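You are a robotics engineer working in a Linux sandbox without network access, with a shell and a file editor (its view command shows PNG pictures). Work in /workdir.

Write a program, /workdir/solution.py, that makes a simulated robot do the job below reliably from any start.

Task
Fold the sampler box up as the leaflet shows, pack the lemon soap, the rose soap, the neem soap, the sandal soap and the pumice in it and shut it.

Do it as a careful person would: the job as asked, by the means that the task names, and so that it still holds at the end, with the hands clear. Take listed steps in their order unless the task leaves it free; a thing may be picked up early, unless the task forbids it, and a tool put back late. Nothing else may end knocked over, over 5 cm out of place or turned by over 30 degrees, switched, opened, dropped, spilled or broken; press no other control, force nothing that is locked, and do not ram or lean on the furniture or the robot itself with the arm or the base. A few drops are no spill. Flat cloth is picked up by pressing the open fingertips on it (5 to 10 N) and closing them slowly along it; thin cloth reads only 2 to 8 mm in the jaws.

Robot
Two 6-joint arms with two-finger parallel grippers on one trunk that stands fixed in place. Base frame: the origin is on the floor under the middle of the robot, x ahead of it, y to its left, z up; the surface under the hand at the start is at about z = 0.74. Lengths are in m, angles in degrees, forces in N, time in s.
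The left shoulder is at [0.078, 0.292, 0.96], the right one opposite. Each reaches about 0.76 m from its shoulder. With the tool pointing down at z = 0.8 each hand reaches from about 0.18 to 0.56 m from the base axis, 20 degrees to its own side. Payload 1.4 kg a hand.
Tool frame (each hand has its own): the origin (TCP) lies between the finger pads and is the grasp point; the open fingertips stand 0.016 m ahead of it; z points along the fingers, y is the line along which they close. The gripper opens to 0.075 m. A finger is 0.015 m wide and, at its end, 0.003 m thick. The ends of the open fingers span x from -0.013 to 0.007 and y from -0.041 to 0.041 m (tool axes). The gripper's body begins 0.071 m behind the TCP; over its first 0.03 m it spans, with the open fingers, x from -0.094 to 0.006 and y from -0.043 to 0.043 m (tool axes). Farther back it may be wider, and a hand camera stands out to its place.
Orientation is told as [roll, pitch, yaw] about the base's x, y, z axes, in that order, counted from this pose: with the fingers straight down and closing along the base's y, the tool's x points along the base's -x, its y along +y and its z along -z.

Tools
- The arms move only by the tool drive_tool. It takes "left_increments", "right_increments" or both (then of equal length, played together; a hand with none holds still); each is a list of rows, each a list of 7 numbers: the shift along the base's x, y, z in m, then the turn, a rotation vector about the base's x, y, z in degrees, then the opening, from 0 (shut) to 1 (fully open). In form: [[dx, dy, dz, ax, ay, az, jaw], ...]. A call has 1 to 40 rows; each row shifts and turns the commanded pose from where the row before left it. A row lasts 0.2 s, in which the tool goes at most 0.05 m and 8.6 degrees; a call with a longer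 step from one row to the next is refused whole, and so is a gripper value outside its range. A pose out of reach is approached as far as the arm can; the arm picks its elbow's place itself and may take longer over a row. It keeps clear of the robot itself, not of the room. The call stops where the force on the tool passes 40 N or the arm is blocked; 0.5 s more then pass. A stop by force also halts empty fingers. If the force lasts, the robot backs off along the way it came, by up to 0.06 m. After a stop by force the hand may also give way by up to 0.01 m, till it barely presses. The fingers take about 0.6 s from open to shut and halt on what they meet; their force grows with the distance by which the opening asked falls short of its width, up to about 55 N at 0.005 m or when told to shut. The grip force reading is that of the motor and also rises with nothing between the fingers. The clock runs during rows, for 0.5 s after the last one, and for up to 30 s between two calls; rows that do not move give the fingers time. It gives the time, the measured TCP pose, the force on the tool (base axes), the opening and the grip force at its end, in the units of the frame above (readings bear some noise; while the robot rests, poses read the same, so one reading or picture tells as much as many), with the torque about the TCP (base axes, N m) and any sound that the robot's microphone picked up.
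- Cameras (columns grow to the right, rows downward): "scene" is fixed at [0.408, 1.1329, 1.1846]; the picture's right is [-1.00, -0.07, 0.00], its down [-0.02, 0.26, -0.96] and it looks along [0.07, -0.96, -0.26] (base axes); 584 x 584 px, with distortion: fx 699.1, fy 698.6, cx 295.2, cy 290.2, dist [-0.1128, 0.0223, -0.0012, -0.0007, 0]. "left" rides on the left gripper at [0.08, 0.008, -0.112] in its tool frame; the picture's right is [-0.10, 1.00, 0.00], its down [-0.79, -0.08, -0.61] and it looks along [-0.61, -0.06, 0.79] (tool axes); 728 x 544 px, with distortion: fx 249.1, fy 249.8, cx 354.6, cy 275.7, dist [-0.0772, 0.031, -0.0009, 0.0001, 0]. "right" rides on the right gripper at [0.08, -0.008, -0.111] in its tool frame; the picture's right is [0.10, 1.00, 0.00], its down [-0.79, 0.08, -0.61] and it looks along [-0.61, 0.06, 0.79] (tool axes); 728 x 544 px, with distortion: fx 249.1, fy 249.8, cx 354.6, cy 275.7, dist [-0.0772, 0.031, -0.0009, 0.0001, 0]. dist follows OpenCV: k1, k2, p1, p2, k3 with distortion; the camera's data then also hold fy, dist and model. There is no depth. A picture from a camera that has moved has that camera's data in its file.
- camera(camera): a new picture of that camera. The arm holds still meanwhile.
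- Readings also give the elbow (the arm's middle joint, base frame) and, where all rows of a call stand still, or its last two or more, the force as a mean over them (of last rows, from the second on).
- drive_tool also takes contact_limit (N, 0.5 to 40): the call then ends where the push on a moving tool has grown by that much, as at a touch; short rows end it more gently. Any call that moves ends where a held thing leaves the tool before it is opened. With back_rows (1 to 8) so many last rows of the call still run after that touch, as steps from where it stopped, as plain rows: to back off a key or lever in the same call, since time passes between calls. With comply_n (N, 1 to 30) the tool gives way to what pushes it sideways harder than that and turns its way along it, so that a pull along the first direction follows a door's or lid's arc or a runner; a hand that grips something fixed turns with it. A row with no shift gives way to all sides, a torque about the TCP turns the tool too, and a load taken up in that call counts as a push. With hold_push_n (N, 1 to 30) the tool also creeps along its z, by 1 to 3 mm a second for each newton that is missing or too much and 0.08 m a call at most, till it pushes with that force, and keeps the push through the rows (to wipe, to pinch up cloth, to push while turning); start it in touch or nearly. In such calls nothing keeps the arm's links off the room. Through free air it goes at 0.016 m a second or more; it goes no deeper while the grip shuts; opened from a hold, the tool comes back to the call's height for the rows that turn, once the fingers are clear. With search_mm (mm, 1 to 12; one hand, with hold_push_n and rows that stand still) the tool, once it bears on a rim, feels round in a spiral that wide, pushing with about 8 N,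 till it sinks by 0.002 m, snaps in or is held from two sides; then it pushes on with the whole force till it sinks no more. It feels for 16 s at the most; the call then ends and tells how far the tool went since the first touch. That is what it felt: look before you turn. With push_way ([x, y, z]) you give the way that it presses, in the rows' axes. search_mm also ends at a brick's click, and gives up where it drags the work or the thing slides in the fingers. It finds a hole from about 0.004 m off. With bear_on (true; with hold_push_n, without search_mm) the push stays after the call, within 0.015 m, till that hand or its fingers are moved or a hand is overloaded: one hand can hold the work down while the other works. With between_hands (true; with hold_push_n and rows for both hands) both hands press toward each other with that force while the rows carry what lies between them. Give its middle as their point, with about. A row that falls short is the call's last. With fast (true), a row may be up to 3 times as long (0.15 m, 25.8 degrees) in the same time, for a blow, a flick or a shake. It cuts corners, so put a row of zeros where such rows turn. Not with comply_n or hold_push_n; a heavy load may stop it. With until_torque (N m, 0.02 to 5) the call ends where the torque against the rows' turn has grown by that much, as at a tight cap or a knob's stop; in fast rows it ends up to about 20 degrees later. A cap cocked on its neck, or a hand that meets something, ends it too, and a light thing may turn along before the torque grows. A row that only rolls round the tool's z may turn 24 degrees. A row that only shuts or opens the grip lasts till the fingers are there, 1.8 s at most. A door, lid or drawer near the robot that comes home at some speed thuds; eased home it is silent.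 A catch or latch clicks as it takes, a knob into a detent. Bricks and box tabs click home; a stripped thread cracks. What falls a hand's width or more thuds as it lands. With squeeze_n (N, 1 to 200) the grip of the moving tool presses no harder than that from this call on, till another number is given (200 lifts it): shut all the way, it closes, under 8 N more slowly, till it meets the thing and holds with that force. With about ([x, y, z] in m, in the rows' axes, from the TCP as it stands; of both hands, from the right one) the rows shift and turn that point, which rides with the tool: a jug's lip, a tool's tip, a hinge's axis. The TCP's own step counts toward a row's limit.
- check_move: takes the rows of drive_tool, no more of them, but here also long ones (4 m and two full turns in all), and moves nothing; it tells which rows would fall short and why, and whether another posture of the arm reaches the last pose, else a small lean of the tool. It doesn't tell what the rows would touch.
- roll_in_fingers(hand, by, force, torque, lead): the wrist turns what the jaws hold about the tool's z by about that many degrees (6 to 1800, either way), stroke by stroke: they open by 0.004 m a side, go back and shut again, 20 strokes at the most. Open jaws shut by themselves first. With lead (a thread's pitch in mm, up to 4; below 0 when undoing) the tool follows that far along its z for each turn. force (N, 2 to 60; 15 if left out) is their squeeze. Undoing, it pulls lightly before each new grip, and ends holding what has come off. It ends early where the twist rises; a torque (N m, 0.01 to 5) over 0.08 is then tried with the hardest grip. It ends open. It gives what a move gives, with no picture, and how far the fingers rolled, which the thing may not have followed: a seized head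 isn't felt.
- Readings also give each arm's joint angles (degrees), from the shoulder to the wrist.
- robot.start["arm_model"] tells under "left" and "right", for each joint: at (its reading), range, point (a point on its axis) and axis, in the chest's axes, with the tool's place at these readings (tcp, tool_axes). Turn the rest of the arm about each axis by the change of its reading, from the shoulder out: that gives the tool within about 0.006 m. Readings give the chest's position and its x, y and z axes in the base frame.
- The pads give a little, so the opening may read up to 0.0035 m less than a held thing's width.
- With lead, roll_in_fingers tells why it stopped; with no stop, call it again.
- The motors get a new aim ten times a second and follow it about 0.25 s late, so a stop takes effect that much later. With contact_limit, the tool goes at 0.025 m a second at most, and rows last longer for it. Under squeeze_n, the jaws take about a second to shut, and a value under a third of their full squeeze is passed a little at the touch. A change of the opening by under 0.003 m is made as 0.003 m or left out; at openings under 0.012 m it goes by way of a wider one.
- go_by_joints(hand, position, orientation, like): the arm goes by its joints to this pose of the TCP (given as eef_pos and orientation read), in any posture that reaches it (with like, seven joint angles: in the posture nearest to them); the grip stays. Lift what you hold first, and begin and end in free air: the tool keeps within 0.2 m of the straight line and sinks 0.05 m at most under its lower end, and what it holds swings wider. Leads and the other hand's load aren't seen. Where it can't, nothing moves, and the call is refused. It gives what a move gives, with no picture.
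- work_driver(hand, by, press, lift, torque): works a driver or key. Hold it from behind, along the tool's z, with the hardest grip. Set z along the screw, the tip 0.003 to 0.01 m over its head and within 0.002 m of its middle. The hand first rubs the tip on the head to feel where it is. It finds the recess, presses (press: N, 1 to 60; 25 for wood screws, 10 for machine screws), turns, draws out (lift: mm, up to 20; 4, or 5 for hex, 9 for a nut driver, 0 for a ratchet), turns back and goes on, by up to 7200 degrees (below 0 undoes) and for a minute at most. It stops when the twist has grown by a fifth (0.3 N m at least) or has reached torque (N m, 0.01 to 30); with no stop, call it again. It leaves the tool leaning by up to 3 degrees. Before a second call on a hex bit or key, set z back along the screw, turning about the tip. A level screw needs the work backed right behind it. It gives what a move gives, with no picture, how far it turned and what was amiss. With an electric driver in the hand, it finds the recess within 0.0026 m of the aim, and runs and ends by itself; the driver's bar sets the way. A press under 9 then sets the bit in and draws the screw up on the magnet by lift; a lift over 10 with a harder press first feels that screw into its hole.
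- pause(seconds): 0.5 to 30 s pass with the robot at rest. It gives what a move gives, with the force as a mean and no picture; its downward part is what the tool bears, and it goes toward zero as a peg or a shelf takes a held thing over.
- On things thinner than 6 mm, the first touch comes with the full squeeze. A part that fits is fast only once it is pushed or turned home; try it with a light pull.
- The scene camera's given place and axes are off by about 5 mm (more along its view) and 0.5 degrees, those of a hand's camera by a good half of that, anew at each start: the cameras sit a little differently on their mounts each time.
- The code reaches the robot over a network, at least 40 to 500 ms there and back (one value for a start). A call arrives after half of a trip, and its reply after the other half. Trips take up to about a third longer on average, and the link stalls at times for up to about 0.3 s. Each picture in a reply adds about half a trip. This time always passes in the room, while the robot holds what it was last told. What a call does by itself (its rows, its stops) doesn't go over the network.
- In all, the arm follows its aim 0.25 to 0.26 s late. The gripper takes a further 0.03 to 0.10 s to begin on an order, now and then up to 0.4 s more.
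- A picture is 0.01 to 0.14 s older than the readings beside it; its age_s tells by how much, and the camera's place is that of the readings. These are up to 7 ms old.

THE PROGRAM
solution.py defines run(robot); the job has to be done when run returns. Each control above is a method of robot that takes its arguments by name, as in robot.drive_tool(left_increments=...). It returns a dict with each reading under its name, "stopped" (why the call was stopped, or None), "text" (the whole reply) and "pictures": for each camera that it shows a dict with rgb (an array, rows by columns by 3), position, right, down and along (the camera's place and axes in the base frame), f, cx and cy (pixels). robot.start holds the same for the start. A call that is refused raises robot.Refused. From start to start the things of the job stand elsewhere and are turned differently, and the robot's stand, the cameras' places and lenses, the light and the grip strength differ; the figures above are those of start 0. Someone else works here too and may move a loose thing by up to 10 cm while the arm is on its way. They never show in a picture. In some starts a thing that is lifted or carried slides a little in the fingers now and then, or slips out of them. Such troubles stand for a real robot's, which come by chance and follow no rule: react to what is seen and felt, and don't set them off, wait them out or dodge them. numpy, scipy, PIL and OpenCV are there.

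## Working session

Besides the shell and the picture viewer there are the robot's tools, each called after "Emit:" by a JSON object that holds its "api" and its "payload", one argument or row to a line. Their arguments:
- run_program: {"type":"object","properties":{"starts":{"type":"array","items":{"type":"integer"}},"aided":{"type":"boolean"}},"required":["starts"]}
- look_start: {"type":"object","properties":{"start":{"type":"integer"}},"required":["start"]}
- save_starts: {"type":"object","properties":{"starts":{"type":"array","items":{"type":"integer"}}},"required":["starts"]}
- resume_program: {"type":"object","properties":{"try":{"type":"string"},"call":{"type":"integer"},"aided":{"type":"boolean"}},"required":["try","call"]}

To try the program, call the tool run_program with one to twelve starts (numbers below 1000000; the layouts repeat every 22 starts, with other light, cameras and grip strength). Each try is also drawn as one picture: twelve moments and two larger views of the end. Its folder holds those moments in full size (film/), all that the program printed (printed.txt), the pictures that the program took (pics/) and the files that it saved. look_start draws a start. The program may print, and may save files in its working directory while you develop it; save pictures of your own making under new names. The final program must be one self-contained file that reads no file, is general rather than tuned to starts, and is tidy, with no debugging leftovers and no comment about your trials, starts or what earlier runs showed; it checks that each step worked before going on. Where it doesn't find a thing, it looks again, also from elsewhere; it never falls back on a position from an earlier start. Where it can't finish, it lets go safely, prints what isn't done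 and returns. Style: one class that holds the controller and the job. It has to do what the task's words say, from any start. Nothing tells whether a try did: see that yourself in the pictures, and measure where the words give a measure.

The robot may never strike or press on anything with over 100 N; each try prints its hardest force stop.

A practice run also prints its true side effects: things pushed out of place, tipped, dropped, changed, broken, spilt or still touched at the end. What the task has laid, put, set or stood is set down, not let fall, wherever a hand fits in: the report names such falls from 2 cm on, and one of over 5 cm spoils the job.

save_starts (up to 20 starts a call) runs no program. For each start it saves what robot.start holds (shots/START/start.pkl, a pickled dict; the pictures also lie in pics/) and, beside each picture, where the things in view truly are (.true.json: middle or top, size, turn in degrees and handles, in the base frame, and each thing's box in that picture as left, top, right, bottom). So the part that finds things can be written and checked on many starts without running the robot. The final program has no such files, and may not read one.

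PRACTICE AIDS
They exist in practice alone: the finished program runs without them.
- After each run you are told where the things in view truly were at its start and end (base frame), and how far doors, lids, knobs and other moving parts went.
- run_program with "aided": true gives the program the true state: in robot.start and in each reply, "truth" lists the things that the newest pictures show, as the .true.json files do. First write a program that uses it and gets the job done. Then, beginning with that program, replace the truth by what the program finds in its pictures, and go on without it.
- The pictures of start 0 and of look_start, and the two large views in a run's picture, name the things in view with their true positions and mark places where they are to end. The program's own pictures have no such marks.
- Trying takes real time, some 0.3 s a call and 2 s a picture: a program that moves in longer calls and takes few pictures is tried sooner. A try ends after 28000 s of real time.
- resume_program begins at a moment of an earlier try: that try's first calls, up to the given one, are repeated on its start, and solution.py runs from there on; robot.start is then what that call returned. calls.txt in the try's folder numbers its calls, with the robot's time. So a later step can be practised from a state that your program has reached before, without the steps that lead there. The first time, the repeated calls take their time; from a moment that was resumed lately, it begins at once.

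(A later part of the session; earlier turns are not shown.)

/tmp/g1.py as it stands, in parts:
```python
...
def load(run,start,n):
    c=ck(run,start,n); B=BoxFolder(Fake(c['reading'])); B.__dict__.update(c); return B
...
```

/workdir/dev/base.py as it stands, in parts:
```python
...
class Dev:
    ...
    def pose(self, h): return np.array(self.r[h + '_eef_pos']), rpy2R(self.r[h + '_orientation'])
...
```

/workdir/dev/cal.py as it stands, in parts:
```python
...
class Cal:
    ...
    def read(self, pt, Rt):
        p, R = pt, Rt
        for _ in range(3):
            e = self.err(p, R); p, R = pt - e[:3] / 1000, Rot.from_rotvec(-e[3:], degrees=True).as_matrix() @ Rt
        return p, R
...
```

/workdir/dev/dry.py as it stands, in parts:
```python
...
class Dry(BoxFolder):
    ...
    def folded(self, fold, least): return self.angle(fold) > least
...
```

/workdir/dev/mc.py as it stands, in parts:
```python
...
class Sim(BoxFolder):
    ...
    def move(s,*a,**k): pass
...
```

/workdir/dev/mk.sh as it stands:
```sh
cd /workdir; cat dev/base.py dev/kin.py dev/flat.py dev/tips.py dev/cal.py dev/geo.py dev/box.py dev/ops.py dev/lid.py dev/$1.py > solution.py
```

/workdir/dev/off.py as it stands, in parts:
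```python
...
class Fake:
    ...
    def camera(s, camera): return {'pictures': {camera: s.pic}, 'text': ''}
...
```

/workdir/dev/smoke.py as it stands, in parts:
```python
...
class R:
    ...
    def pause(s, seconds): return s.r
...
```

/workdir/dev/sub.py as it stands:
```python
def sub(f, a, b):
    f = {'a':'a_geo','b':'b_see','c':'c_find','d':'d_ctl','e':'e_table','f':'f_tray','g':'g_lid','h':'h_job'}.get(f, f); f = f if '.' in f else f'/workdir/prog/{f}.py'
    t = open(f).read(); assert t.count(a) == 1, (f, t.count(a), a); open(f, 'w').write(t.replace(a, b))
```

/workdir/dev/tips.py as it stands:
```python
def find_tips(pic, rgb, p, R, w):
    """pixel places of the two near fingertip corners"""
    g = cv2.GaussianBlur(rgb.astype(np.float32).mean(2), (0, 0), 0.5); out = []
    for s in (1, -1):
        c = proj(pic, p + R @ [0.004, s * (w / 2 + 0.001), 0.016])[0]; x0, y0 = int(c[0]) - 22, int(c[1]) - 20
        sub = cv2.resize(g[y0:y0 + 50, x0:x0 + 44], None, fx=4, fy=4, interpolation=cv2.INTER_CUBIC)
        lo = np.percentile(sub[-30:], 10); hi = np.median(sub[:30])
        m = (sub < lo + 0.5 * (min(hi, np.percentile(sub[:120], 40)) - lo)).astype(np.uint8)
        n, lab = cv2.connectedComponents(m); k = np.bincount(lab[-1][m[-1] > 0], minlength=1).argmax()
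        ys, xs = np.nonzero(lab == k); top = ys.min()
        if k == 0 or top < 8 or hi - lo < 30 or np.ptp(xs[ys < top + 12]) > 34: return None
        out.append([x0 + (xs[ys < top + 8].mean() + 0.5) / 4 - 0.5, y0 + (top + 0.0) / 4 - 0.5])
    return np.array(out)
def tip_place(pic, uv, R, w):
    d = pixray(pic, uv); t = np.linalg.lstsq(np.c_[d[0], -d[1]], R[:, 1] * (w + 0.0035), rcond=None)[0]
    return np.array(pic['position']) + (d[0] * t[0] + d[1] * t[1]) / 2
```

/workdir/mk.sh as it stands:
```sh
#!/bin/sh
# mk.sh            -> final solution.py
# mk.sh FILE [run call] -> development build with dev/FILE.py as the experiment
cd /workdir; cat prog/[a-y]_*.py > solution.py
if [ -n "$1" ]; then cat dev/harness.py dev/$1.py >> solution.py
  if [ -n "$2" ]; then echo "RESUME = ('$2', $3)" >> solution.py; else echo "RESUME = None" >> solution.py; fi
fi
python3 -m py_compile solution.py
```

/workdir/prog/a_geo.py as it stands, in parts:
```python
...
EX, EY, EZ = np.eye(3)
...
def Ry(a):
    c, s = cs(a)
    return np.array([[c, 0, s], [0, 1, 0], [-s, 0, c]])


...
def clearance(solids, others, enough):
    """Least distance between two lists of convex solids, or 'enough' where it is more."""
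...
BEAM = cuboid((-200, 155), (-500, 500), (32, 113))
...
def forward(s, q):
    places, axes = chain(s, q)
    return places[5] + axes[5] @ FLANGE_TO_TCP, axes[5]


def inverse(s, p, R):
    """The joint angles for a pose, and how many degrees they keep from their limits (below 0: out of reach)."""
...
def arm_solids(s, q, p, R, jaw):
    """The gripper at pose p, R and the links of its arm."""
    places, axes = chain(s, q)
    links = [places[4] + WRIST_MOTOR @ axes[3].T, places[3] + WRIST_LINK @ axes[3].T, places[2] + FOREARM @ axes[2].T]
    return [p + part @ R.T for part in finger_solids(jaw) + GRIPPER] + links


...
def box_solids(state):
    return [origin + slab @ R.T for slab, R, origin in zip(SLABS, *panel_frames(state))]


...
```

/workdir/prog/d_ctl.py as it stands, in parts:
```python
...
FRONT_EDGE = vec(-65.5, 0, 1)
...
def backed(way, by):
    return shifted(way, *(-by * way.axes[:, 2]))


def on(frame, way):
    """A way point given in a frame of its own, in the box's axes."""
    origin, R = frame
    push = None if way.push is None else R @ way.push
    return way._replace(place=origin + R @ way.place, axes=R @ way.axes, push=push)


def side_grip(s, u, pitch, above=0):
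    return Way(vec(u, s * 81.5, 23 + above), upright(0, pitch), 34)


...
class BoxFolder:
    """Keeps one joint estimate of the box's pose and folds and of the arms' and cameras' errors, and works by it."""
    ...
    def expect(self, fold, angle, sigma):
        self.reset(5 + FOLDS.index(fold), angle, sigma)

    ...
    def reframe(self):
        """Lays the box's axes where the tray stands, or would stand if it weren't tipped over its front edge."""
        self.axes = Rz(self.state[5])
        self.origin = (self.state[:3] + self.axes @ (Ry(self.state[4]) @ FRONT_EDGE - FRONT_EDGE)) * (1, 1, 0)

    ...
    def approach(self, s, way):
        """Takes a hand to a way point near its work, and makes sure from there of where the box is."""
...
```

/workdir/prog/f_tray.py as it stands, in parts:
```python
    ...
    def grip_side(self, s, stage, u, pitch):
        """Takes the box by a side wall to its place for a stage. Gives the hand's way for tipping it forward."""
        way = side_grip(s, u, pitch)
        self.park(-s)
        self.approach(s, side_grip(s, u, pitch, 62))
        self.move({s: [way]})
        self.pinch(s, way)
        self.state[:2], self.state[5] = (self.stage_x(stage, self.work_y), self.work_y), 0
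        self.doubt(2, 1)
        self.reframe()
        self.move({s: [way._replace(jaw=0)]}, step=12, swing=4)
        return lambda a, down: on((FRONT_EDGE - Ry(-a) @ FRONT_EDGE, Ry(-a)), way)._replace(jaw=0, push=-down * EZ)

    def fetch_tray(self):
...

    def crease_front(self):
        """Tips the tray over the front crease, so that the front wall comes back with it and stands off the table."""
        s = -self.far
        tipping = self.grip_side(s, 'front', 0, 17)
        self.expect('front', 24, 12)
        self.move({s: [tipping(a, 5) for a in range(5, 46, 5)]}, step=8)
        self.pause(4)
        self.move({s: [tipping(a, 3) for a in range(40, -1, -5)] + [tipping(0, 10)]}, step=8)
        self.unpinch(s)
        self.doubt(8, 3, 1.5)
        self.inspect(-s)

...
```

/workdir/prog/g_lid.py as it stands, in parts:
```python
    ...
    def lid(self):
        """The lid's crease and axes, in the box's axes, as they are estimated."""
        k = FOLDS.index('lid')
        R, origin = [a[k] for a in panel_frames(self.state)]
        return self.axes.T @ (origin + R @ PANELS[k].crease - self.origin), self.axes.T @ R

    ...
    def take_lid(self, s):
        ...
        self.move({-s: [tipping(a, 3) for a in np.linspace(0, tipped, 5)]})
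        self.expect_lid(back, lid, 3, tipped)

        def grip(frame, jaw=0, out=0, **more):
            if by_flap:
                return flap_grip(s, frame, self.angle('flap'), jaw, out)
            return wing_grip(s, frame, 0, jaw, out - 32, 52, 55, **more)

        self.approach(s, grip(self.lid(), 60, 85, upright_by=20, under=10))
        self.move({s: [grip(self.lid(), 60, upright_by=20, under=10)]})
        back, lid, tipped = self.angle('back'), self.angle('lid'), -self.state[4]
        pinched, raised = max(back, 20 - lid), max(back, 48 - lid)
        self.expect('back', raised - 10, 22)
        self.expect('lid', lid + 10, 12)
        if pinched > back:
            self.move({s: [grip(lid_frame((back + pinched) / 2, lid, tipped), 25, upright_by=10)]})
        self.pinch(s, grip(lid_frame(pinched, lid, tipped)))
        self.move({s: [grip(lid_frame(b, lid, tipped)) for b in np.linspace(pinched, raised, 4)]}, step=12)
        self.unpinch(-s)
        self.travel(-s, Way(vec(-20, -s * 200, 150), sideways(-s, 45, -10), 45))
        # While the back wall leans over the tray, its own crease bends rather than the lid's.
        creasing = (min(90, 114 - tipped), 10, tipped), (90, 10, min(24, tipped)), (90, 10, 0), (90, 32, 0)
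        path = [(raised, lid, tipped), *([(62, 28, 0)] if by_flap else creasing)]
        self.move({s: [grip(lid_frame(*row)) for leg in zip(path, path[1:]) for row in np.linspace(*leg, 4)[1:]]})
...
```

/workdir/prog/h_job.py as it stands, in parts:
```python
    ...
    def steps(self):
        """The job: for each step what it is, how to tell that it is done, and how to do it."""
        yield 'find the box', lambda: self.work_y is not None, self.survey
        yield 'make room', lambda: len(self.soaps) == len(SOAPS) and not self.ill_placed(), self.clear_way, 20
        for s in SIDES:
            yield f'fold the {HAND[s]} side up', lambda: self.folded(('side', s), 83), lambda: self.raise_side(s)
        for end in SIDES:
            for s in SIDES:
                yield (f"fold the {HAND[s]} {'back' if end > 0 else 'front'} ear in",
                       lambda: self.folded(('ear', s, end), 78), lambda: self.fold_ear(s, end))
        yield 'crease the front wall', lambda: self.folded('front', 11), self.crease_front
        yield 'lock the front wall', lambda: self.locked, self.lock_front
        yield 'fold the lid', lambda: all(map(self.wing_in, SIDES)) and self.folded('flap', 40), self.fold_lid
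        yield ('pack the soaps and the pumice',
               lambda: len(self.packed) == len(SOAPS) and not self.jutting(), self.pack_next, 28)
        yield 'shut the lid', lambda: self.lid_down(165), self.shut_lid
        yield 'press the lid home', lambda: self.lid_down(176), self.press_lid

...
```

```bash
cd /workdir && awk -F'[# ]' '$2>=225 && $2<=275' runs/122_start174/log.txt | cut -c1-210; echo; ls runs | tail -30 | tr '\n' ' '
```

```text
#225 t488 park:6<inspect:3 r@-102,-290,133 w74.6 F2,-0,-0 [388,-57,-1] B2 
#226 t490 inspect:4<lock_front:41 l@0,28,111 w75.0 F-1,1,-0 [388,-57,-1] B2 
#227 t490 inspect:5<lock_front:41 LOOK left ok 245/283 s21 0.1s [388,-57,-1 e-5,-3,+0.5] B2
#227 t490 ===== fold the lid [388,-57,-1 e-5,-3,+0.5] B2
#228 t493 park:6<grip_side:3 l@-118,288,131 w75.0 F0,-0,0 [388,-57,-1] 
#229 t494 approach:2<grip_side:4 r@-102,-290,134 w34.7 F0,1,0 [388,-57,-1] 
#230 t499 approach:2<grip_side:4 r@-1,-79,83 w34.7 F-1,-0,0 [388,-57,-1] B2 
#231 t499 approach:4<grip_side:4 LOOK right ok 226/245 s3 0.1s [388,-57,-1 e-6,-3,+0.4] B2
#232 t500 grip_side:5<take_lid:4 r@-1,-79,22 w34.7 F-2,-1,1 [388,-57,-1] B2 
#233 t502 pinch:1<grip_side:6 r@-2,-79,22 w2.0 g52 F-0,0,-0 [388,-56,-1] B2 
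#234 t503 grip_side:10<take_lid:4 r@-2,-79,22 w2.0 g52 F4,2,3 [374,-61,-1] 
#235 t505 take_lid:5<fold_lid:6 r@-37,-79,61 w1.9 g52 F1,-0,7 [342,-60,0 t12] 
#236 t506 approach:2<take_lid:13 l@-100,293,130 w60.0 F-0,-0,0 [342,-60,0 t12] 
#237 t510 approach:2<take_lid:13 l@106,143,158 w60.0 F-3,0,0 [342,-60,0 t12] 
#238 t510 approach:4<take_lid:13 LOOK left LOST 120/280 s97 0.4s [342,-60,0 t12 e+8,-5,+0.0]
#238 t510 TROUBLE RuntimeError('the box is not to be seen') 
#239 t512 unpinch:3<let_go:10 l@131,186,184 w72.1 F-4,0,-1 [342,-60,0 t12] 
#240 t514 unpinch:3<let_go:10 r@-65,-76,107 w24.8 F-0,-1,-2 [344,-60,0] 
#241 t517 park:6<inspect:3 l@-98,290,131 w75.0 F0,0,1 [344,-60,0] 
#242 t521 inspect:4 r@-2,-28,107 w75.0 F-1,0,1 [344,-60,0] 
#243 t521 inspect:5 LOOK right LOST 181/261 s6 1.7s [344,-60,0 e+24,-5,+0.0]
#244 t525 hover:8<look_about:2 r@-25,-15,207 w75.0 F2,1,2 [344,-60,0] 
#245 t525 look_about:3<inspect:5 LOOK right ok 279/281 s13 1.3s [344,-60,0 e-3,-2,+0.3] B-0~(3) L0~(-5)
#245 t525 ===== fold the lid [344,-60,0 e-3,-2,+0.3] B-0~(3) L0~(-5)
#246 t528 approach:2<grip_side:4 r@3,-19,207 w34.2 F1,1,1 [344,-60,0] 
#247 t531 approach:2<grip_side:4 r@-0,-78,83 w34.2 F-1,0,-1 [344,-60,0] 
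#248 t531 approach:4<grip_side:4 LOOK right ok 242/247 s5 0.1s [344,-60,0 e-6,-3,+0.3] B-0 L0~(-3)
#249 t532 grip_side:5<take_lid:4 r@-0,-78,22 w34.2 F-1,-1,-0 [344,-60,0] 
#250 t534 pinch:1<grip_side:6 r@-1,-78,21 w2.0 g52 F-0,-1,0 [344,-57,0] 
#251 t535 grip_side:10<take_lid:4 r@-3,-79,22 w2.0 g52 F-2,-0,0 [372,-59,-1 t1] 
#252 t538 take_lid:5<fold_lid:6 r@-40,-79,59 w2.0 g52 F1,1,-1 [348,-61,0 t43] 
#253 t539 approach:2<take_lid:13 l@-99,289,131 w60.0 F1,-0,-0 [348,-61,0 t43] 
#254 t542 approach:2<take_lid:13 l@104,143,159 w60.0 F3,-0,0 [348,-61,0 t43] 
#255 t542 approach:4<take_lid:13 LOOK left ok 346/407 s6 0.1s [348,-61,0 t43 e+1,-2,-1.9]
#256 t544 take_lid:14<fold_lid:6 l@110,57,154 w60.0 F-4,2,-1 [347,-62,-1 t43] 
#257 t545 take_lid:20<fold_lid:6 l@90,57,171 w25.2 F3,2,-1 [348,-62,-1 t43] L5 
#258 t546 pinch:1<take_lid:21 l@77,57,179 w2.0 g52 F3,1,-1 [349,-61,-1 t43] L8 
#259 t548 take_lid:22<fold_lid:6 l@29,58,191 w2.0 g52 F3,-1,1 [349,-61,0 t44] L11 
#260 t549 unpinch:3<take_lid:23 r@-60,-77,106 w32.1 F1,0,0 [348,-61,-1 t44] B37 L11 
#261 t554 take_lid:24<fold_lid:6 r@-21,-198,147 w45.1 F-0,1,-1 [347,-61,-1 t44] B36 L11 
#262 t559 take_lid:28<fold_lid:6 l@37,55,97 w2.0 g52 F-0,0,0 [373,-67,-2 t1] B90 L31 
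#263 t563 take_lid:30<fold_lid:6 [373,-67,-2 t1] B90 L31 
#264 t565 take_lid:31<fold_lid:6 l@88,55,99 w2.0 g52 F-3,1,1 [376,-67,-2 t1] B67 L23 
#265 t567 approach:2<fold_wing:4 r@90,-149,102 w45.1 F-1,-0,0 [376,-67,-2 t1] B67 L23 
#266 t567 approach:4<fold_wing:4 LOOK right ok 235/239 s8 0.1s [376,-67,-2 t1 e-8,+0,+0.7] B67 L23
#267 t568 fold_wing:7<repeat:3 r@84,-86,104 w45.1 F1,0,0 [376,-67,-2 t1] B67 L23 
#268 t570 pinch:1<fold_wing:8 r@84,-86,105 w2.0 g52 F-0,0,1 [375,-66,-2 t1] B67 L23 
#269 t574 fold_wing:9<repeat:3 r@71,-75,107 w2.0 g52 F1,-5,-0 [373,-65,-4 t1] B69 L22 P-2 wr103 
#270 t578 fold_wing:10<repeat:3 [373,-65,-4 t1] B69 L22 P-2 wr103 
#271 t581 fold_wing:11<repeat:3 r@74,-81,107 w2.0 g52 F2,-0,0 [373,-66,-4 t1] B68 L23 wr61 
#272 t583 fold_wing:12<repeat:3 r@42,-145,107 w30.1 F-2,0,0 [374,-66,-3 t1] B68 L23 wr58 
#273 t586 approach:2<fold_wing:25 r@88,-134,103 w55.1 F-2,1,-0 [374,-66,-3 t1] B67 L23 wr58 
#274 t586 approach:4<fold_wing:25 LOOK right ok 237/250 s12 0.2s [374,-66,-3 t1 e-4,-5,-0.1] B67(70) L23(18) wr58(60?)
#275 t588 fold_wing:28<repeat:3 r@87,-96,107 w55.1 F1,-1,0 [374,-66,-3 t1] B67 L23 wr58 

115_start154 115_start161 116_start154 116_start155 116_start161 117_start69 117_start70 117_start78 117_start80 117_start84 117_start87 118_start80 119_start80 120_start14 120_start36 120_start47 120_start80 121_start166 121_start167 121_start168 121_start169 121_start170 121_start171 121_start172 121_start173 121_start174 121_start175 121_start176 121_start177 122_start174 
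```

```bash
cd /workdir && for f in runs/1[01][0-9]_start*/log.txt; do echo "$f $(grep -a 'take_lid' $f | head -9 | grep -a -v LOOK | sed -E 's/^#[0-9]+ t[0-9]+ ([a-z_]+:[0-9]+)[^[]*\[[-0-9]+,[-0-9]+,[-0-9]+( t[0-9.]+)?\]/\2/' | cut -c1-24 | tr '\n' '|')"; done | grep -a '|' | cut -c1-200 | head -40
```

```text
runs/101_start10/log.txt  | | t44 | t44 | t44 | t44 | t44 L4 | t44 L7 |
runs/101_start12/log.txt  | | t44 | t44 | t44 | t43 | t43 L5 | t44 L9 |
runs/101_start16/log.txt  | | t44 | t44 | t44 | t44 | t44 L5 | t43 L8 |
runs/101_start17/log.txt  | | t44 | t44 | t44 | t44 | t44 L5 | t44 L7 |
runs/101_start21/log.txt  !stops so far: 1, the h| !stops so far: 1, the h| t43 !stops so far: 1, t| t43 !stops so far: 1, t| t43 !stops so far: 1, t| t43 !stops so far: 1, t| t43 L7 !stops so far: 1|
runs/101_start23/log.txt  | | t43 | t43 | t43 | t43 | t43 L5 | t43 L7 |
runs/101_start27/log.txt  | | t44 | t44 | t44 | t44 | t44 L5 | t44 L7 |
runs/106_start18/log.txt  | | t44 | t44 | t44 | t44 | t44 L4 | t44 L9 |
runs/106_start19/log.txt  | | t43 | t43 | t43 | t43 | t43 L4 | t44 L7 |
runs/106_start20/log.txt  | | t43 | t43 | t43 | t43 | t43 B6 L4 | t43 L7 |
runs/106_start24/log.txt  | | t44 | t44 | t44 | t44 | t44 L5 | t44 L7 |
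runs/106_start33/log.txt  B2 | | t43 | t43 | t43 | t43 | t43 L5 | t43 L8 |
runs/106_start43/log.txt  | | t43 | t43 | t43 | t43 | t43 L7 | t44 L14 |
runs/106_start44/log.txt  | | t44 | t44 | t44 | t44 | t44 | t44 B7 L5 |
runs/106_start47/log.txt  | | t45 | t45 | t45 | t45 | t45 L4 P2 | t45 L8 |
runs/107_start26/log.txt  | | t43 | t43 | t43 | t43 | t43 L5 | t43 L10 |
runs/107_start30/log.txt  | | t44 | t44 | t44 | t44 | t44 L4 | t44 L8 |
runs/107_start35/log.txt  | | t43 | t43 | t43 | t43 | t43 L4 | t43 L8 |
runs/107_start36/log.txt  | | t44 | t44 | t44 | t44 | t44 L5 | t44 L9 |
runs/116_start154/log.txt  | | t43 | t43 | t43 | t43 | t43 L4 | t43 L8 |
runs/116_start155/log.txt  | | t44 | t44 | t44 | t44 | t44 B6 L4 | t44 L7 |
runs/116_start161/log.txt  | | t44 | t44 | t44 | t44 | t43 B5 L4 | t43 L8 |
runs/117_start69/log.txt  | | t43 | t43 | t43 | t42 | t42 B6 L5 | t42 L8 |
runs/117_start70/log.txt  | | t44 | t44 | t44 | t44 | t44 L5 P2 | t44 B13 L7 |
runs/117_start78/log.txt  | | t43 | t43 | t43 | t43 | t43 L5 | t43 L9 |
runs/117_start84/log.txt  B2 | | t44 | t44 | t44 | t44 | t44 L4 | t44 L9 |
runs/117_start87/log.txt  | | t43 | t43 | t43 | t43 | t43 L6 | t43 L12 |
runs/118_start80/log.txt  | | t43 | t43 | t44 | t43 | t43 L5 | t44 L7 |
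```

```bash
cd /workdir && cat > solution.py <<'EOF'
def run(robot):
    for cam in ('scene', 'left'):
        r = robot.camera(camera=cam)
        print([(t['name'][12:], t.get('now'), t.get('tilt'), t.get('centre') if t['name'] == 'sampler box' else '') for t in r.get('truth', []) if t['name'] in ('sampler box', 'sampler box back wall', 'sampler box lid')])
EOF
```

```text
(no output)
```

Emit:
{"api": "resume_program", "payload": {
  "try": "121_start174",
  "call": 239,
  "aided": true
}}

```text
start 174: the program ran to its end; ended at 511 s after 2 calls; force stops 0; side effects: sampler lid is still touched; sampler left dust is still touched; sampler right side is still touched; picture: runs/123_start174/film.png
truly, at the start (base frame, m): sampler box middle [0.349, -0.086, 0.741], turned -91.0 degrees; lemon soap middle [0.315, 0.197, 0.749], turned 10.0 degrees; sampler box inside top [0.35, -0.086, 0.743], turned -91.0 degrees; rose soap middle [0.394, -0.285, 0.749], turned 177.0 degrees; neem soap middle [0.589, 0.128, 0.749], turned 51.0 degrees; sandal soap middle [0.283, -0.295, 0.749], turned -59.0 degrees; pumice middle [0.36, 0.101, 0.749], turned -167.0 degrees; sampler box right side middle [0.347, -0.192, 0.741], turned to -0.0 degrees (shut 90.0, open 0.0); sampler box left side middle [0.35, 0.021, 0.741], turned to -0.0 degrees (shut 90.0, open 0.0); sampler box right back ear middle [0.436, -0.193, 0.741], turned to 0.0 degrees (shut 90.0, open 0.0); sampler box left front ear middle [0.26, 0.022, 0.741], turned to -0.0 degrees (shut 90.0, open 0.0); sampler box right front ear middle [0.257, -0.19, 0.741], turned to -0.0 degrees (shut 90.0, open 0.0); sampler box back wall middle [0.438, -0.087, 0.741], turned to -0.0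 degrees (shut 90.0, open 0.0); sampler box front wall middle [0.259, -0.084, 0.741], turned to -0.0 degrees (shut 90.0, open 0.0); sampler box left back ear middle [0.439, 0.019, 0.741], turned to 0.0 degrees (shut 90.0, open 0.0); sampler box wall top middle [0.232, -0.084, 0.741], turned to -0.0 degrees (shut 90.0, open 0.0)
truly, at the end (base frame, m): sampler box middle [0.351, -0.059, 0.787], turned -90.0 degrees; lemon soap middle [0.315, 0.197, 0.749], turned 10.0 degrees; sampler box inside top [0.351, -0.059, 0.789], turned -90.0 degrees; rose soap middle [0.394, -0.285, 0.749], turned 177.0 degrees; neem soap middle [0.589, 0.128, 0.749], turned 51.0 degrees; sandal soap middle [0.283, -0.295, 0.749], turned -59.0 degrees; pumice middle [0.36, 0.127, 0.749], turned 180.0 degrees; sampler box right side middle [0.333, -0.141, 0.804], turned to 89.9 degrees (shut 90.0, open 0.0); sampler box left lid wing middle [0.451, 0.033, 0.93], turned to 0.2 degrees (shut 90.0, open 0.0); sampler box right back ear middle [0.381, -0.115, 0.85], turned to 78.6 degrees (shut 90.0, open 0.0); sampler box lid middle [0.449, -0.062, 0.927], turned to 8.5 degrees (shut 90.0, open 0.0); sampler box right front ear middle [0.289, -0.111, 0.761], turned to 89.6 degrees (shut 90.0, open 0.0); sampler box inner wall middle [0.292, -0.059, 0.765], turned to 96.8 degrees (shut 90.0, open 0.0); sampler box wall top middle [0.272, -0.059, 0.78], turned to 82.3 degrees (shut 90.0, open 0.0); sampler box lid flap middle [0.482, -0.063, 0.999], turned to -0.3 degrees (shut 90.0, open 0.0); sampler box front wall middle [0.287, -0.059, 0.759], turned to 89.5 degrees (shut 90.0, open 0.0)
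truly, parts that move: sampler box right side turns from 90 (shut) to 0 (open) degrees: -0 at the start, -0 to 155.8 on the way, 89.9 at the end; sampler box left side turns from 90 (shut) to 0 (open) degrees: -0 at the start, -0 to 155.6 on the way, 90.9 at the end; sampler box right back ear turns from 90 (shut) to 0 (open) degrees: 0 at the start, -58.3 to 153.1 on the way, 78.6 at the end; sampler box left front ear turns from 90 (shut) to 0 (open) degrees: -0 at the start, -61.8 to 151.6 on the way, 89.6 at the end; sampler box right front ear turns from 90 (shut) to 0 (open) degrees: -0 at the start, -62.6 to 151.5 on the way, 89.6 at the end; sampler box back wall turns from 90 (shut) to 0 (open) degrees: -0 at the start, -0.9 to 6.5 on the way, 6.5 at the end; sampler box front wall turns from 90 (shut) to 0 (open) degrees: -0 at the start, -0 to 90.3 on the way, 89.5 at the end; sampler box left back ear turns from 90 (shut) to 0 (open) degrees: 0 at the start, -58.6 to 156.6 on the way, 92.2 at the end
[('', None, 44, [0.351, -0.059, 0.787]), ('lid', 8.5, None, '')]
[('', None, 44, [0.351, -0.059, 0.787]), ('lid', 8.5, None, '')]
```

Emit:
{"api": "resume_program", "payload": {
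  "try": "121_start174",
  "call": 242,
  "aided": true
}}

```text
start 174: the program ran to its end; ended at 520 s after 2 calls; force stops 0; side effects: sampler lid is still touched; sampler left dust is still touched; picture: runs/124_start174/film.png
truly, at the start (base frame, m): sampler box middle [0.349, -0.086, 0.741], turned -91.0 degrees; lemon soap middle [0.315, 0.197, 0.749], turned 10.0 degrees; sampler box inside top [0.35, -0.086, 0.743], turned -91.0 degrees; rose soap middle [0.394, -0.285, 0.749], turned 177.0 degrees; neem soap middle [0.589, 0.128, 0.749], turned 51.0 degrees; sandal soap middle [0.283, -0.295, 0.749], turned -59.0 degrees; pumice middle [0.36, 0.101, 0.749], turned -167.0 degrees; sampler box right side middle [0.347, -0.192, 0.741], turned to -0.0 degrees (shut 90.0, open 0.0); sampler box left side middle [0.35, 0.021, 0.741], turned to -0.0 degrees (shut 90.0, open 0.0); sampler box right back ear middle [0.436, -0.193, 0.741], turned to 0.0 degrees (shut 90.0, open 0.0); sampler box left front ear middle [0.26, 0.022, 0.741], turned to -0.0 degrees (shut 90.0, open 0.0); sampler box right front ear middle [0.257, -0.19, 0.741], turned to -0.0 degrees (shut 90.0, open 0.0); sampler box back wall middle [0.438, -0.087, 0.741], turned to -0.0 degrees (shut 90.0, open 0.0); sampler box front wall middle [0.259, -0.084, 0.741], turned to -0.0 degrees (shut 90.0, open 0.0); sampler box left back ear middle [0.439, 0.019, 0.741], turned to 0.0 degrees (shut 90.0, open 0.0); sampler box wall top middle [0.232, -0.084, 0.741], turned to -0.0 degrees (shut 90.0, open 0.0)
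truly, at the end (base frame, m): sampler box middle [0.343, -0.063, 0.789], turned -91.0 degrees; rose soap middle [0.394, -0.285, 0.749], turned 177.0 degrees; neem soap middle [0.589, 0.128, 0.749], turned 51.0 degrees; sandal soap middle [0.283, -0.295, 0.749], turned -59.0 degrees; sampler box left lid wing middle [0.401, 0.032, 0.945], turned to 0.2 degrees (shut 90.0, open 0.0); sampler box lid middle [0.4, -0.063, 0.942], turned to 23.4 degrees (shut 90.0, open 0.0); sampler box left back ear middle [0.366, -0.01, 0.85], turned to 92.2 degrees (shut 90.0, open 0.0); sampler box lid flap middle [0.396, -0.063, 1.022], turned to -0.3 degrees (shut 90.0, open 0.0); sampler box back wall middle [0.395, -0.064, 0.86], turned to 22.0 degrees (shut 90.0, open 0.0); sampler box right lid wing middle [0.399, -0.158, 0.946], turned to 0.2 degrees (shut 90.0, open 0.0); sampler box left side middle [0.326, 0.018, 0.805], turned to 90.9 degrees (shut 90.0, open 0.0); sampler box right back ear middle [0.368, -0.118, 0.855], turned to 80.7 degrees (shut 90.0, open 0.0); sampler box right side middle [0.324, -0.145, 0.806], turned to 88.7 degrees (shut 90.0, open 0.0); sampler box inner wall middle [0.285, -0.062, 0.764], turned to 96.8 degrees (shut 90.0, open 0.0); sampler box wall top middle [0.265, -0.062, 0.777], turned to 82.3 degrees (shut 90.0, open 0.0); sampler box front wall middle [0.281, -0.062, 0.758], turned to 89.5 degrees (shut 90.0, open 0.0)
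truly, parts that move: sampler box right side turns from 90 (shut) to 0 (open) degrees: -0 at the start, -0 to 89.9 on the way, 88.7 at the end; sampler box left side turns from 90 (shut) to 0 (open) degrees: -0 at the start, -0 to 90.9 on the way, 90.9 at the end; sampler box right back ear turns from 90 (shut) to 0 (open) degrees: 0 at the start, 0 to 80.7 on the way, 80.7 at the end; sampler box left front ear turns from 90 (shut) to 0 (open) degrees: -0 at the start, -0 to -0 on the way, -0 at the end; sampler box right front ear turns from 90 (shut) to 0 (open) degrees: -0 at the start, -0 to 89.9 on the way, 89.9 at the end; sampler box back wall turns from 90 (shut) to 0 (open) degrees: -0 at the start, -0 to 22.6 on the way, 22 at the end; sampler box front wall turns from 90 (shut) to 0 (open) degrees: -0 at the start, -0 to 89.5 on the way, 89.5 at the end; sampler box left back ear turns from 90 (shut) to 0 (open) degrees: 0 at the start, 0 to 92.2 on the way, 92.2 at the end
[('', None, 48, [0.343, -0.063, 0.789]), ('lid', 23.4, None, ''), ('back wall', 22.1, None, '')]
[('', None, 48, [0.343, -0.063, 0.789]), ('lid', 23.4, None, ''), ('back wall', 22.0, None, '')]
```

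```bash
cd /workdir
cat > /tmp/e.py <<'EOF'
exec(open('/workdir/dev/sub.py').read())
sub('f', '''        """Takes the box by a side wall to its place for a stage. Gives the hand's way for tipping it forward."""
        way = side_grip(s, u, pitch)
''', '''        """Takes the box by a side wall to its place for a stage. Gives the hand's way for tipping it over an end."""
        def tipping(forward_by, down):
            edge, R = FRONT_EDGE * (np.sign(forward_by), 1, 1), Ry(-forward_by)
            return on((edge - R @ edge, R), way)._replace(jaw=0, push=-down * EZ)

        way = side_grip(s, u, pitch)
''')
sub('f', '''        return lambda a, down: on((FRONT_EDGE - Ry(-a) @ FRONT_EDGE, Ry(-a)), way)._replace(jaw=0, push=-down * EZ)
''', '''        return tipping
''')
sub('f', '''    def crease_front(self):
        """Tips the tray over the front crease, so that the front wall comes back with it and stands off the table."""
        s = -self.far
        tipping = self.grip_side(s, 'front', 0, 17)
        self.expect('front', 24, 12)
        self.move({s: [tipping(a, 5) for a in range(5, 46, 5)]}, step=8)
        self.pause(4)
        self.move({s: [tipping(a, 3) for a in range(40, -1, -5)] + [tipping(0, 10)]}, step=8)
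''', '''    def crease_wall(self, wall):
        """Tips the tray over an end wall's crease, so that the wall comes back with it and stands off the table."""
        s = -self.far
        stage, u, pitch, by = ('front', 0, 17, 45) if wall == 'front' else ('lid', 20, -35, -52)
        tipping, angles = self.grip_side(s, stage, u, pitch), np.linspace(0, by, 10)
        self.expect(wall, 24, 12)
        self.move({s: [tipping(a, 5) for a in angles[1:]]}, step=8)
        self.pause(4)
        self.move({s: [tipping(a, 3) for a in angles[-2::-1]] + [tipping(0, 10)]}, step=8)
''')
sub('h', '''lambda: self.folded('front', 11), self.crease_front
        yield 'lock the front wall', lambda: self.locked, self.lock_front
''', '''lambda: self.folded('front', 11), lambda: self.crease_wall('front')
        yield 'lock the front wall', lambda: self.locked, self.lock_front
        yield 'crease the back wall', lambda: self.folded('back', 9), lambda: self.crease_wall('back')
''')
sub('g', '''        self.approach(s, grip(self.lid(), 60, 85, upright_by=20, under=10))
        self.move({s: [grip(self.lid(), 60, upright_by=20, under=10)]})
''', '''        low = np.clip(20 - back - lid, 0, 20)
        self.approach(s, grip(self.lid(), 60, 85, upright_by=low, under=low / 2))
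        self.move({s: [grip(self.lid(), 60, upright_by=low, under=low / 2)]})
''')
sub('g', '''25, upright_by=10)]})''', '''25, upright_by=low / 2)]})''')
EOF
python3 /tmp/e.py && cat dev/smoke.py && grep -n "def lid_by_silhouette" -A32 prog/b_see.py && grep -n "def ease" -A16 prog/e_table.py && grep -n "def stage_x" -A12 prog/e_table.py
```

```text
"""runs solution.py against a kinematic stand-in that only has the start pictures: catches crashes, nothing else"""
import runpy, pickle, os, sys, numpy as np
from scipy.spatial.transform import Rotation as Ro
st = pickle.load(open(f'/workdir/shots/{sys.argv[1] if sys.argv[1:] else 20}/start.pkl', 'rb')); os.makedirs('/tmp/smoke', exist_ok=True); os.chdir('/tmp/smoke')
class R:
    Refused = KeyError; start = st; r = {**st, 'text': '', 'stopped': None}
    def camera(s, camera): return {**s.r, 'pictures': {camera: st['pictures'][camera]}}
    def pause(s, seconds): return s.r
    def drive_tool(s, **k):
        s.r = dict(s.r)
        for h in ('left', 'right'):
            for w in k.get(h + '_increments', []):
                assert np.linalg.norm(w[:3]) <= 0.05 and np.linalg.norm(w[3:6]) <= 8.6
                s.r[h + '_eef_pos'] = list(np.add(s.r[h + '_eef_pos'], w[:3])); s.r[h + '_gripper_width'] = max(0.003, w[6] * 0.075)
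                s.r[h + '_orientation'] = list((Ro.from_rotvec(w[3:6], degrees=True) * Ro.from_euler('xyz', s.r[h + '_orientation'], degrees=True)).as_euler('xyz', degrees=True))
        return s.r
runpy.run_path('/workdir/solution.py')['run'](R())
202:def lid_by_silhouette(view, state):
203-    """The angles of back wall and lid at which the box best covers the card in a picture; and how sure their sum is."""
204-    step = 2 if view.focal[0] > 500 else 4
205-    card = ((2 * view.card - 1) * (view.screen > np.linalg.norm(view.eye - state[:3]) + 60))[::step, ::step]
206-    angles, covered = np.array([(back, lid) for back in range(0, 96, 5) for lid in range(0, 101, 4)]), []
207-    for pair in angles:
208-        shape = np.zeros(card.shape, np.uint8)
209-        solids = box_solids(np.r_[state[:9], pair, state[11:20]])
210-        for solid, mark in [(solid, 1) for solid in solids] + [(solids[FOLDS.index('lid')], 2)]:
211-            cv2.fillConvexPoly(shape, cv2.convexHull((project(view, solid)[0] / step + 0.5).astype(np.int32)), mark)
212-        covered.append(card[shape > 0].sum() + np.minimum(card[shape > 1], 0).sum())
213-    weight = np.exp((np.array(covered) - max(covered)) / (0.01 * abs(max(covered)) + 3))
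214-    mean = np.average(angles, 0, weight)
215-    return *mean, math.sqrt(np.average((angles - mean).sum(1) ** 2, 0, weight))
216-
217-
218-def table_grid(step):
219-    xs, ys = np.arange(0, 900, step), np.arange(-600, 600, step)
220-    return np.stack(np.broadcast_arrays(xs[:, None], ys, 0), 2).astype(float)
221-
222-
223-def from_above(view, image, grid):
224-    """A map of the picture laid on the table, and where it can be seen."""
225-    pixels, depth = project(view, grid.reshape(-1, 3))
226-    pixels, depth = pixels.reshape(*grid.shape[:2], 2), depth.reshape(grid.shape[:2])
227-    return sample(image, pixels), in_sight(view, pixels, depth)
228-
229-
230-def search_box(view, state, headings, step=4):
231-    """Looks for the box's outline all over the table. Gives the state that fits best, and how well."""
232-    grid = table_grid(step)
233-    card, seen = from_above(view, view.card, grid)
234-    card = np.pad((2 * card - 1) * seen, 50).astype(np.float32)
185:    def ease(self, s, way, obstacles):
186-        """How easily a hand gets to a way point, by its reach and by what it has to keep clear of. Below 0: not."""
187-        p, R, _ = self.pose(s, way)
188-        q, margin = inverse(s, p, R)
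189-        if margin < 4:
190-            return margin - 24
191-        solids = self.arm(s, q, way.jaw)
192-        points = np.vstack(solids)
193-        aside = lookup(self.clutter, points[points[:, 2] < 48]).min(initial=12)
194-        beam = clearance(solids + arm_solids(s, q, p, R, way.jaw), [BEAM], 30)
195-        return min(margin - 4, clearance(solids, obstacles, 12) - 2, beam - 14, 0.7 * aside + 1,
196-                   np.vstack(solids[10:])[:, 2].min() - 22, 0.1 * (s * p[1] + 210))
197-
198-    def grips(self, name, obstacles=None):
199-        """The ways to take a soap. A hand that has missed it ranks lower; on its end it is too tall to pack."""
200-        def rated(grip):
201-            way = self.at_soap(grip, soap.place, grip.yaw)
44:    def stage_x(self, stage, y):
45-        """How far out the box stands for a stage: clear of the robot, on the table, short of what stands behind it."""
46-        wanted, least, overhang = {'walls': (358, 350, 107), 'front': (398, 384, 102), 'lid': (378, 368, 100)}[stage]
47-        while wanted > least and lookup(self.clutter, vec(wanted, y, 0) + BLANK[BLANK[:, 0] > 200]).min() < 10:
48-            wanted -= 2
49-        return max(wanted, min(self.near_edge + overhang, 385 if stage == 'walls' else 440))
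50-
51-    def slid(self, x, y, shifted_by, turned_by):
52-        """The box's origin and axes at these shares of its shift and its turn to a place, lid away from the robot."""
53-        start, R = self.origin + 52 * self.axes[:, 0], Rz(wrap(self.state[5]) * (1 - turned_by))
54-        return start + shifted_by * (vec(x + 52, y, 0) - start) - 52 * R[:, 0], R
55-
56-    def off_work_area(self, y):
```

```bash
cd /workdir && cat dev/off.py | head -40; cat > /tmp/dry.py <<'EOF'
import sys; sys.path.insert(0, '/workdir/dev')
src = ''.join(open(f).read() for f in sorted(__import__('glob').glob('/workdir/prog/[a-y]_*.py')))
exec(src)
import pickle
st = pickle.load(open('/workdir/shots/20/start.pkl', 'rb'))
class R: Refused = KeyError; start = st
D = BoxFolder(R())
for u, pitch, by in ((20, -35, -52), (20, -30, -52), (20,-40,-55), (0, 17, 45)):
  for x0 in (368, 398, 420):
    out = []
    for y0 in (-90, -45, 0, 20):
        s = -1
        D.state[:20] = [x0, y0, 0, 0, 0, 0, 90, 81, 99, 0, 0, 0] + 2 * [90, 90, 90, 0]; D.reframe()
        way = side_grip(s, u, pitch); m = []; b = []
        def tipping(f):
            edge, Rm = FRONT_EDGE * (np.sign(f), 1, 1), Ry(-f)
            return on((edge - Rm @ edge, Rm), way)
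        for w in [side_grip(s, u, pitch, 62), backed(way, 55)] + [tipping(a) for a in np.linspace(0, by, 5)]:
            p, Rm, _ = D.pose(s, w); q, mg = inverse(s, p, Rm); m.append(mg); b.append(clearance(arm_solids(s, q, p, Rm, 34), [BEAM], 60))
        p, Rm, _ = D.pose(s, way); q, mg = inverse(s, p, Rm)
        cl = [clearance(arm_solids(s, q, p, Rm, 34), [x], 40) for x in box_solids(D.state)]
        out.append(f'y{y0}: reach {min(m):.0f}@{np.argmin(m)} beam {min(b):.0f}')
    print(u, pitch, by, x0, ' | '.join(out), np.round(cl))
EOF
python3 /tmp/dry.py
```

```text
"""offline helpers for the real program"""
import pickle, glob, json, time, os, sys, copy
exec(''.join(open(f).read() for f in sorted(glob.glob('/workdir/prog/[a-y]_*.py'))))
np.set_printoptions(precision=1, suppress=True, linewidth=220)
TN = {'front wall': 'front', 'wall top': 'top', 'inner wall': 'inner', 'back wall': 'back', 'lid': 'lid', 'lid flap': 'flap'}
for _s in SIDES: TN.update({f'{HAND[_s]} side': ('side', _s), f'{HAND[_s]} front ear': ('ear', _s, -1), f'{HAND[_s]} back ear': ('ear', _s, 1), f'{HAND[_s]} lid wing': ('wing', _s)})
AB = ['', 'F', 'T', 'I', 'B', 'L', 'P', 'sl', 'fl', 'bl', 'wl', 'sr', 'fr', 'br', 'wr']
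def rundir(n, start='*'): return sorted(glob.glob('/workdir/runs/*'))[-1] if n == 'last' else glob.glob(f'/workdir/runs/{int(n):03d}_start{start}')[0]
def png_for(d, meta):
    for f in glob.glob(d + '/pics/*.json'):
        j = json.load(open(f))
        if np.allclose(j.get('position', 9), meta['position'], atol=2e-4) and abs(j.get('age_s', 0) - meta.get('age_s', 0)) < 1e-6: return f[:-5] + '.png'
class Fake:
    class Refused(Exception): pass
    def __init__(s, read): s.start = read
    def camera(s, camera): return {'pictures': {camera: s.pic}, 'text': ''}
def overlay(B, view, rgb, k=2, state=None):
    a = B.aimed(view); im = cv2.resize(np.ascontiguousarray(rgb[..., ::-1]), None, fx=k, fy=k, interpolation=cv2.INTER_CUBIC)
    m = cv2.resize(np.isfinite(view.screen).astype(np.uint8), None, fx=k, fy=k); cv2.drawContours(im, cv2.findContours(m, cv2.RETR_LIST, 1)[0], -1, (120, 60, 0), 1)
    e = seen_edges(a, B.state if state is None else state, np.ones(len(EDGES.panel), bool))
    for p, o in zip(e.pixel, e.outline): cv2.circle(im, tuple(np.round(((p + 0.5) * k - 0.5) * 16).astype(int)), 20, (0, 0, 255) if o else (0, 255, 0), -1, cv2.LINE_AA, 4)
    return im
def sheet(ims, c=2, f='/workdir/v/a.png'):
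    h, w = max(i.shape[0] for i in ims), max(i.shape[1] for i in ims); ims = [np.pad(i, ((0, h - i.shape[0]), (0, w - i.shape[1]), (0, 0))) for i in ims]
    while len(ims) % c: ims.append(ims[0] * 0)
    cv2.imwrite(f, np.vstack([np.hstack(ims[i:i + c]) for i in range(0, len(ims), c)]))
import types; sys.modules['sol'] = types.ModuleType('sol'); sys.modules['sol'].Goal = Goal; sys.modules['sol'].Way = Way
def lk(run, start, n=None):
    fs = sorted(glob.glob(rundir(run, start) + '/lk/*.pkl')); return [int(os.path.basename(f)[:4]) for f in fs] if n is None else pickle.load(open(rundir(run, start) + f'/lk/{n:04d}.pkl', 'rb'))
def revive(d, final=None):
    """a BoxFolder as it was before a logged picture, the view and the rgb"""
    rgb = cv2.imdecode(d['png'], 1)[..., ::-1]; F = Fake({**d['read'], 'text': ''}); F.pic = {**d['pic'], 'rgb': rgb}; B = BoxFolder(F); B.__dict__.update(pickle.loads(d['snap']))
    if final: B.__dict__.update({k: copy.deepcopy(final[k]) for k in ('state', 'spread', 'visited', 'mounts')})
    return B, B.picture(d['s']), rgb
def ck(run, start, n=None):
    fs = sorted(glob.glob(rundir(run, start) + '/ck/*.pkl'), key=lambda f: int(os.path.basename(f)[:-4])); return pickle.load(open(fs[-1] if n is None else rundir(run, start) + f'/ck/{n}.pkl', 'rb'))
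20 -35 -52 368 y-90: reach 10@6 beam 35 | y-45: reach 6@6 beam 35 | y0: reach -1@6 beam 35 | y20: reach -19@6 beam 35 [17. 40. 38. 38. 40. 40. 40. 40. 40. 40. 40. 15. 40. 33. 40.]
20 -35 -52 398 y-90: reach -1@6 beam 60 | y-45: reach -25@6 beam 60 | y0: reach -64@6 beam 60 | y20: reach -84@6 beam 60 [17. 40. 38. 38. 40. 40. 40. 40. 40. 40. 40. 15. 40. 33. 40.]
20 -35 -52 420 y-90: reach -45@6 beam 60 | y-45: reach -75@6 beam 60 | y0: reach -113@6 beam 60 | y20: reach -133@6 beam 60 [17. 40. 38. 38. 40. 40. 40. 40. 40. 40. 40. 15. 40. 33. 40.]
20 -30 -52 368 y-90: reach 0@6 beam 53 | y-45: reach -6@6 beam 53 | y0: reach -39@6 beam 53 | y20: reach -59@6 beam 53 [17. 40. 40. 40. 40. 40. 40. 40. 40. 40. 40. 15. 40. 30. 40.]
20 -30 -52 398 y-90: reach -38@6 beam 60 | y-45: reach -67@6 beam 60 | y0: reach -106@6 beam 60 | y20: reach -126@6 beam 60 [17. 40. 40. 40. 40. 40. 40. 40. 40. 40. 40. 15. 40. 30. 40.]
20 -30 -52 420 y-90: reach -89@6 beam 60 | y-45: reach -119@6 beam 60 | y0: reach -157@6 beam 60 | y20: reach -177@6 beam 60 [17. 40. 40. 40. 40. 40. 40. 40. 40. 40. 40. 15. 40. 30. 40.]
20 -40 -55 368 y-90: reach 13@6 beam 22 | y-45: reach 9@6 beam 22 | y0: reach 3@6 beam 22 | y20: reach -4@6 beam 22 [16. 36. 31. 31. 40. 40. 40. 40. 40. 40. 40. 15. 35. 35. 40.]
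20 -40 -55 398 y-90: reach 3@6 beam 52 | y-45: reach -11@6 beam 52 | y0: reach -53@6 beam 52 | y20: reach -73@6 beam 52 [16. 36. 31. 31. 40. 40. 40. 40. 40. 40. 40. 15. 35. 35. 40.]
20 -40 -55 420 y-90: reach -34@6 beam 60 | y-45: reach -63@6 beam 60 | y0: reach -102@6 beam 60 | y20: reach -122@6 beam 60 [16. 36. 31. 31. 40. 40. 40. 40. 40. 40. 40. 15. 35. 35. 40.]
0 17 45 368 y-90: reach 15@1 beam 30 | y-45: reach 12@1 beam 30 | y0: reach 8@1 beam 30 | y20: reach 6@1 beam 30 [18. 40. 40. 40. 40. 40. 40. 40. 40. 40. 40. 15. 40.  6. 40.]
0 17 45 398 y-90: reach 8@1 beam 56 | y-45: reach 5@1 beam 56 | y0: reach -2@1 beam 56 | y20: reach -8@1 beam 56 [18. 40. 40. 40. 40. 40. 40. 40. 40. 40. 40. 15. 40.  6. 40.]
0 17 45 420 y-90: reach 2@1 beam 60 | y-45: reach -4@1 beam 60 | y0: reach -36@1 beam 60 | y20: reach -56@1 beam 60 [18. 40. 40. 40. 40. 40. 40. 40. 40. 40. 40. 15. 40.  6. 40.]
```

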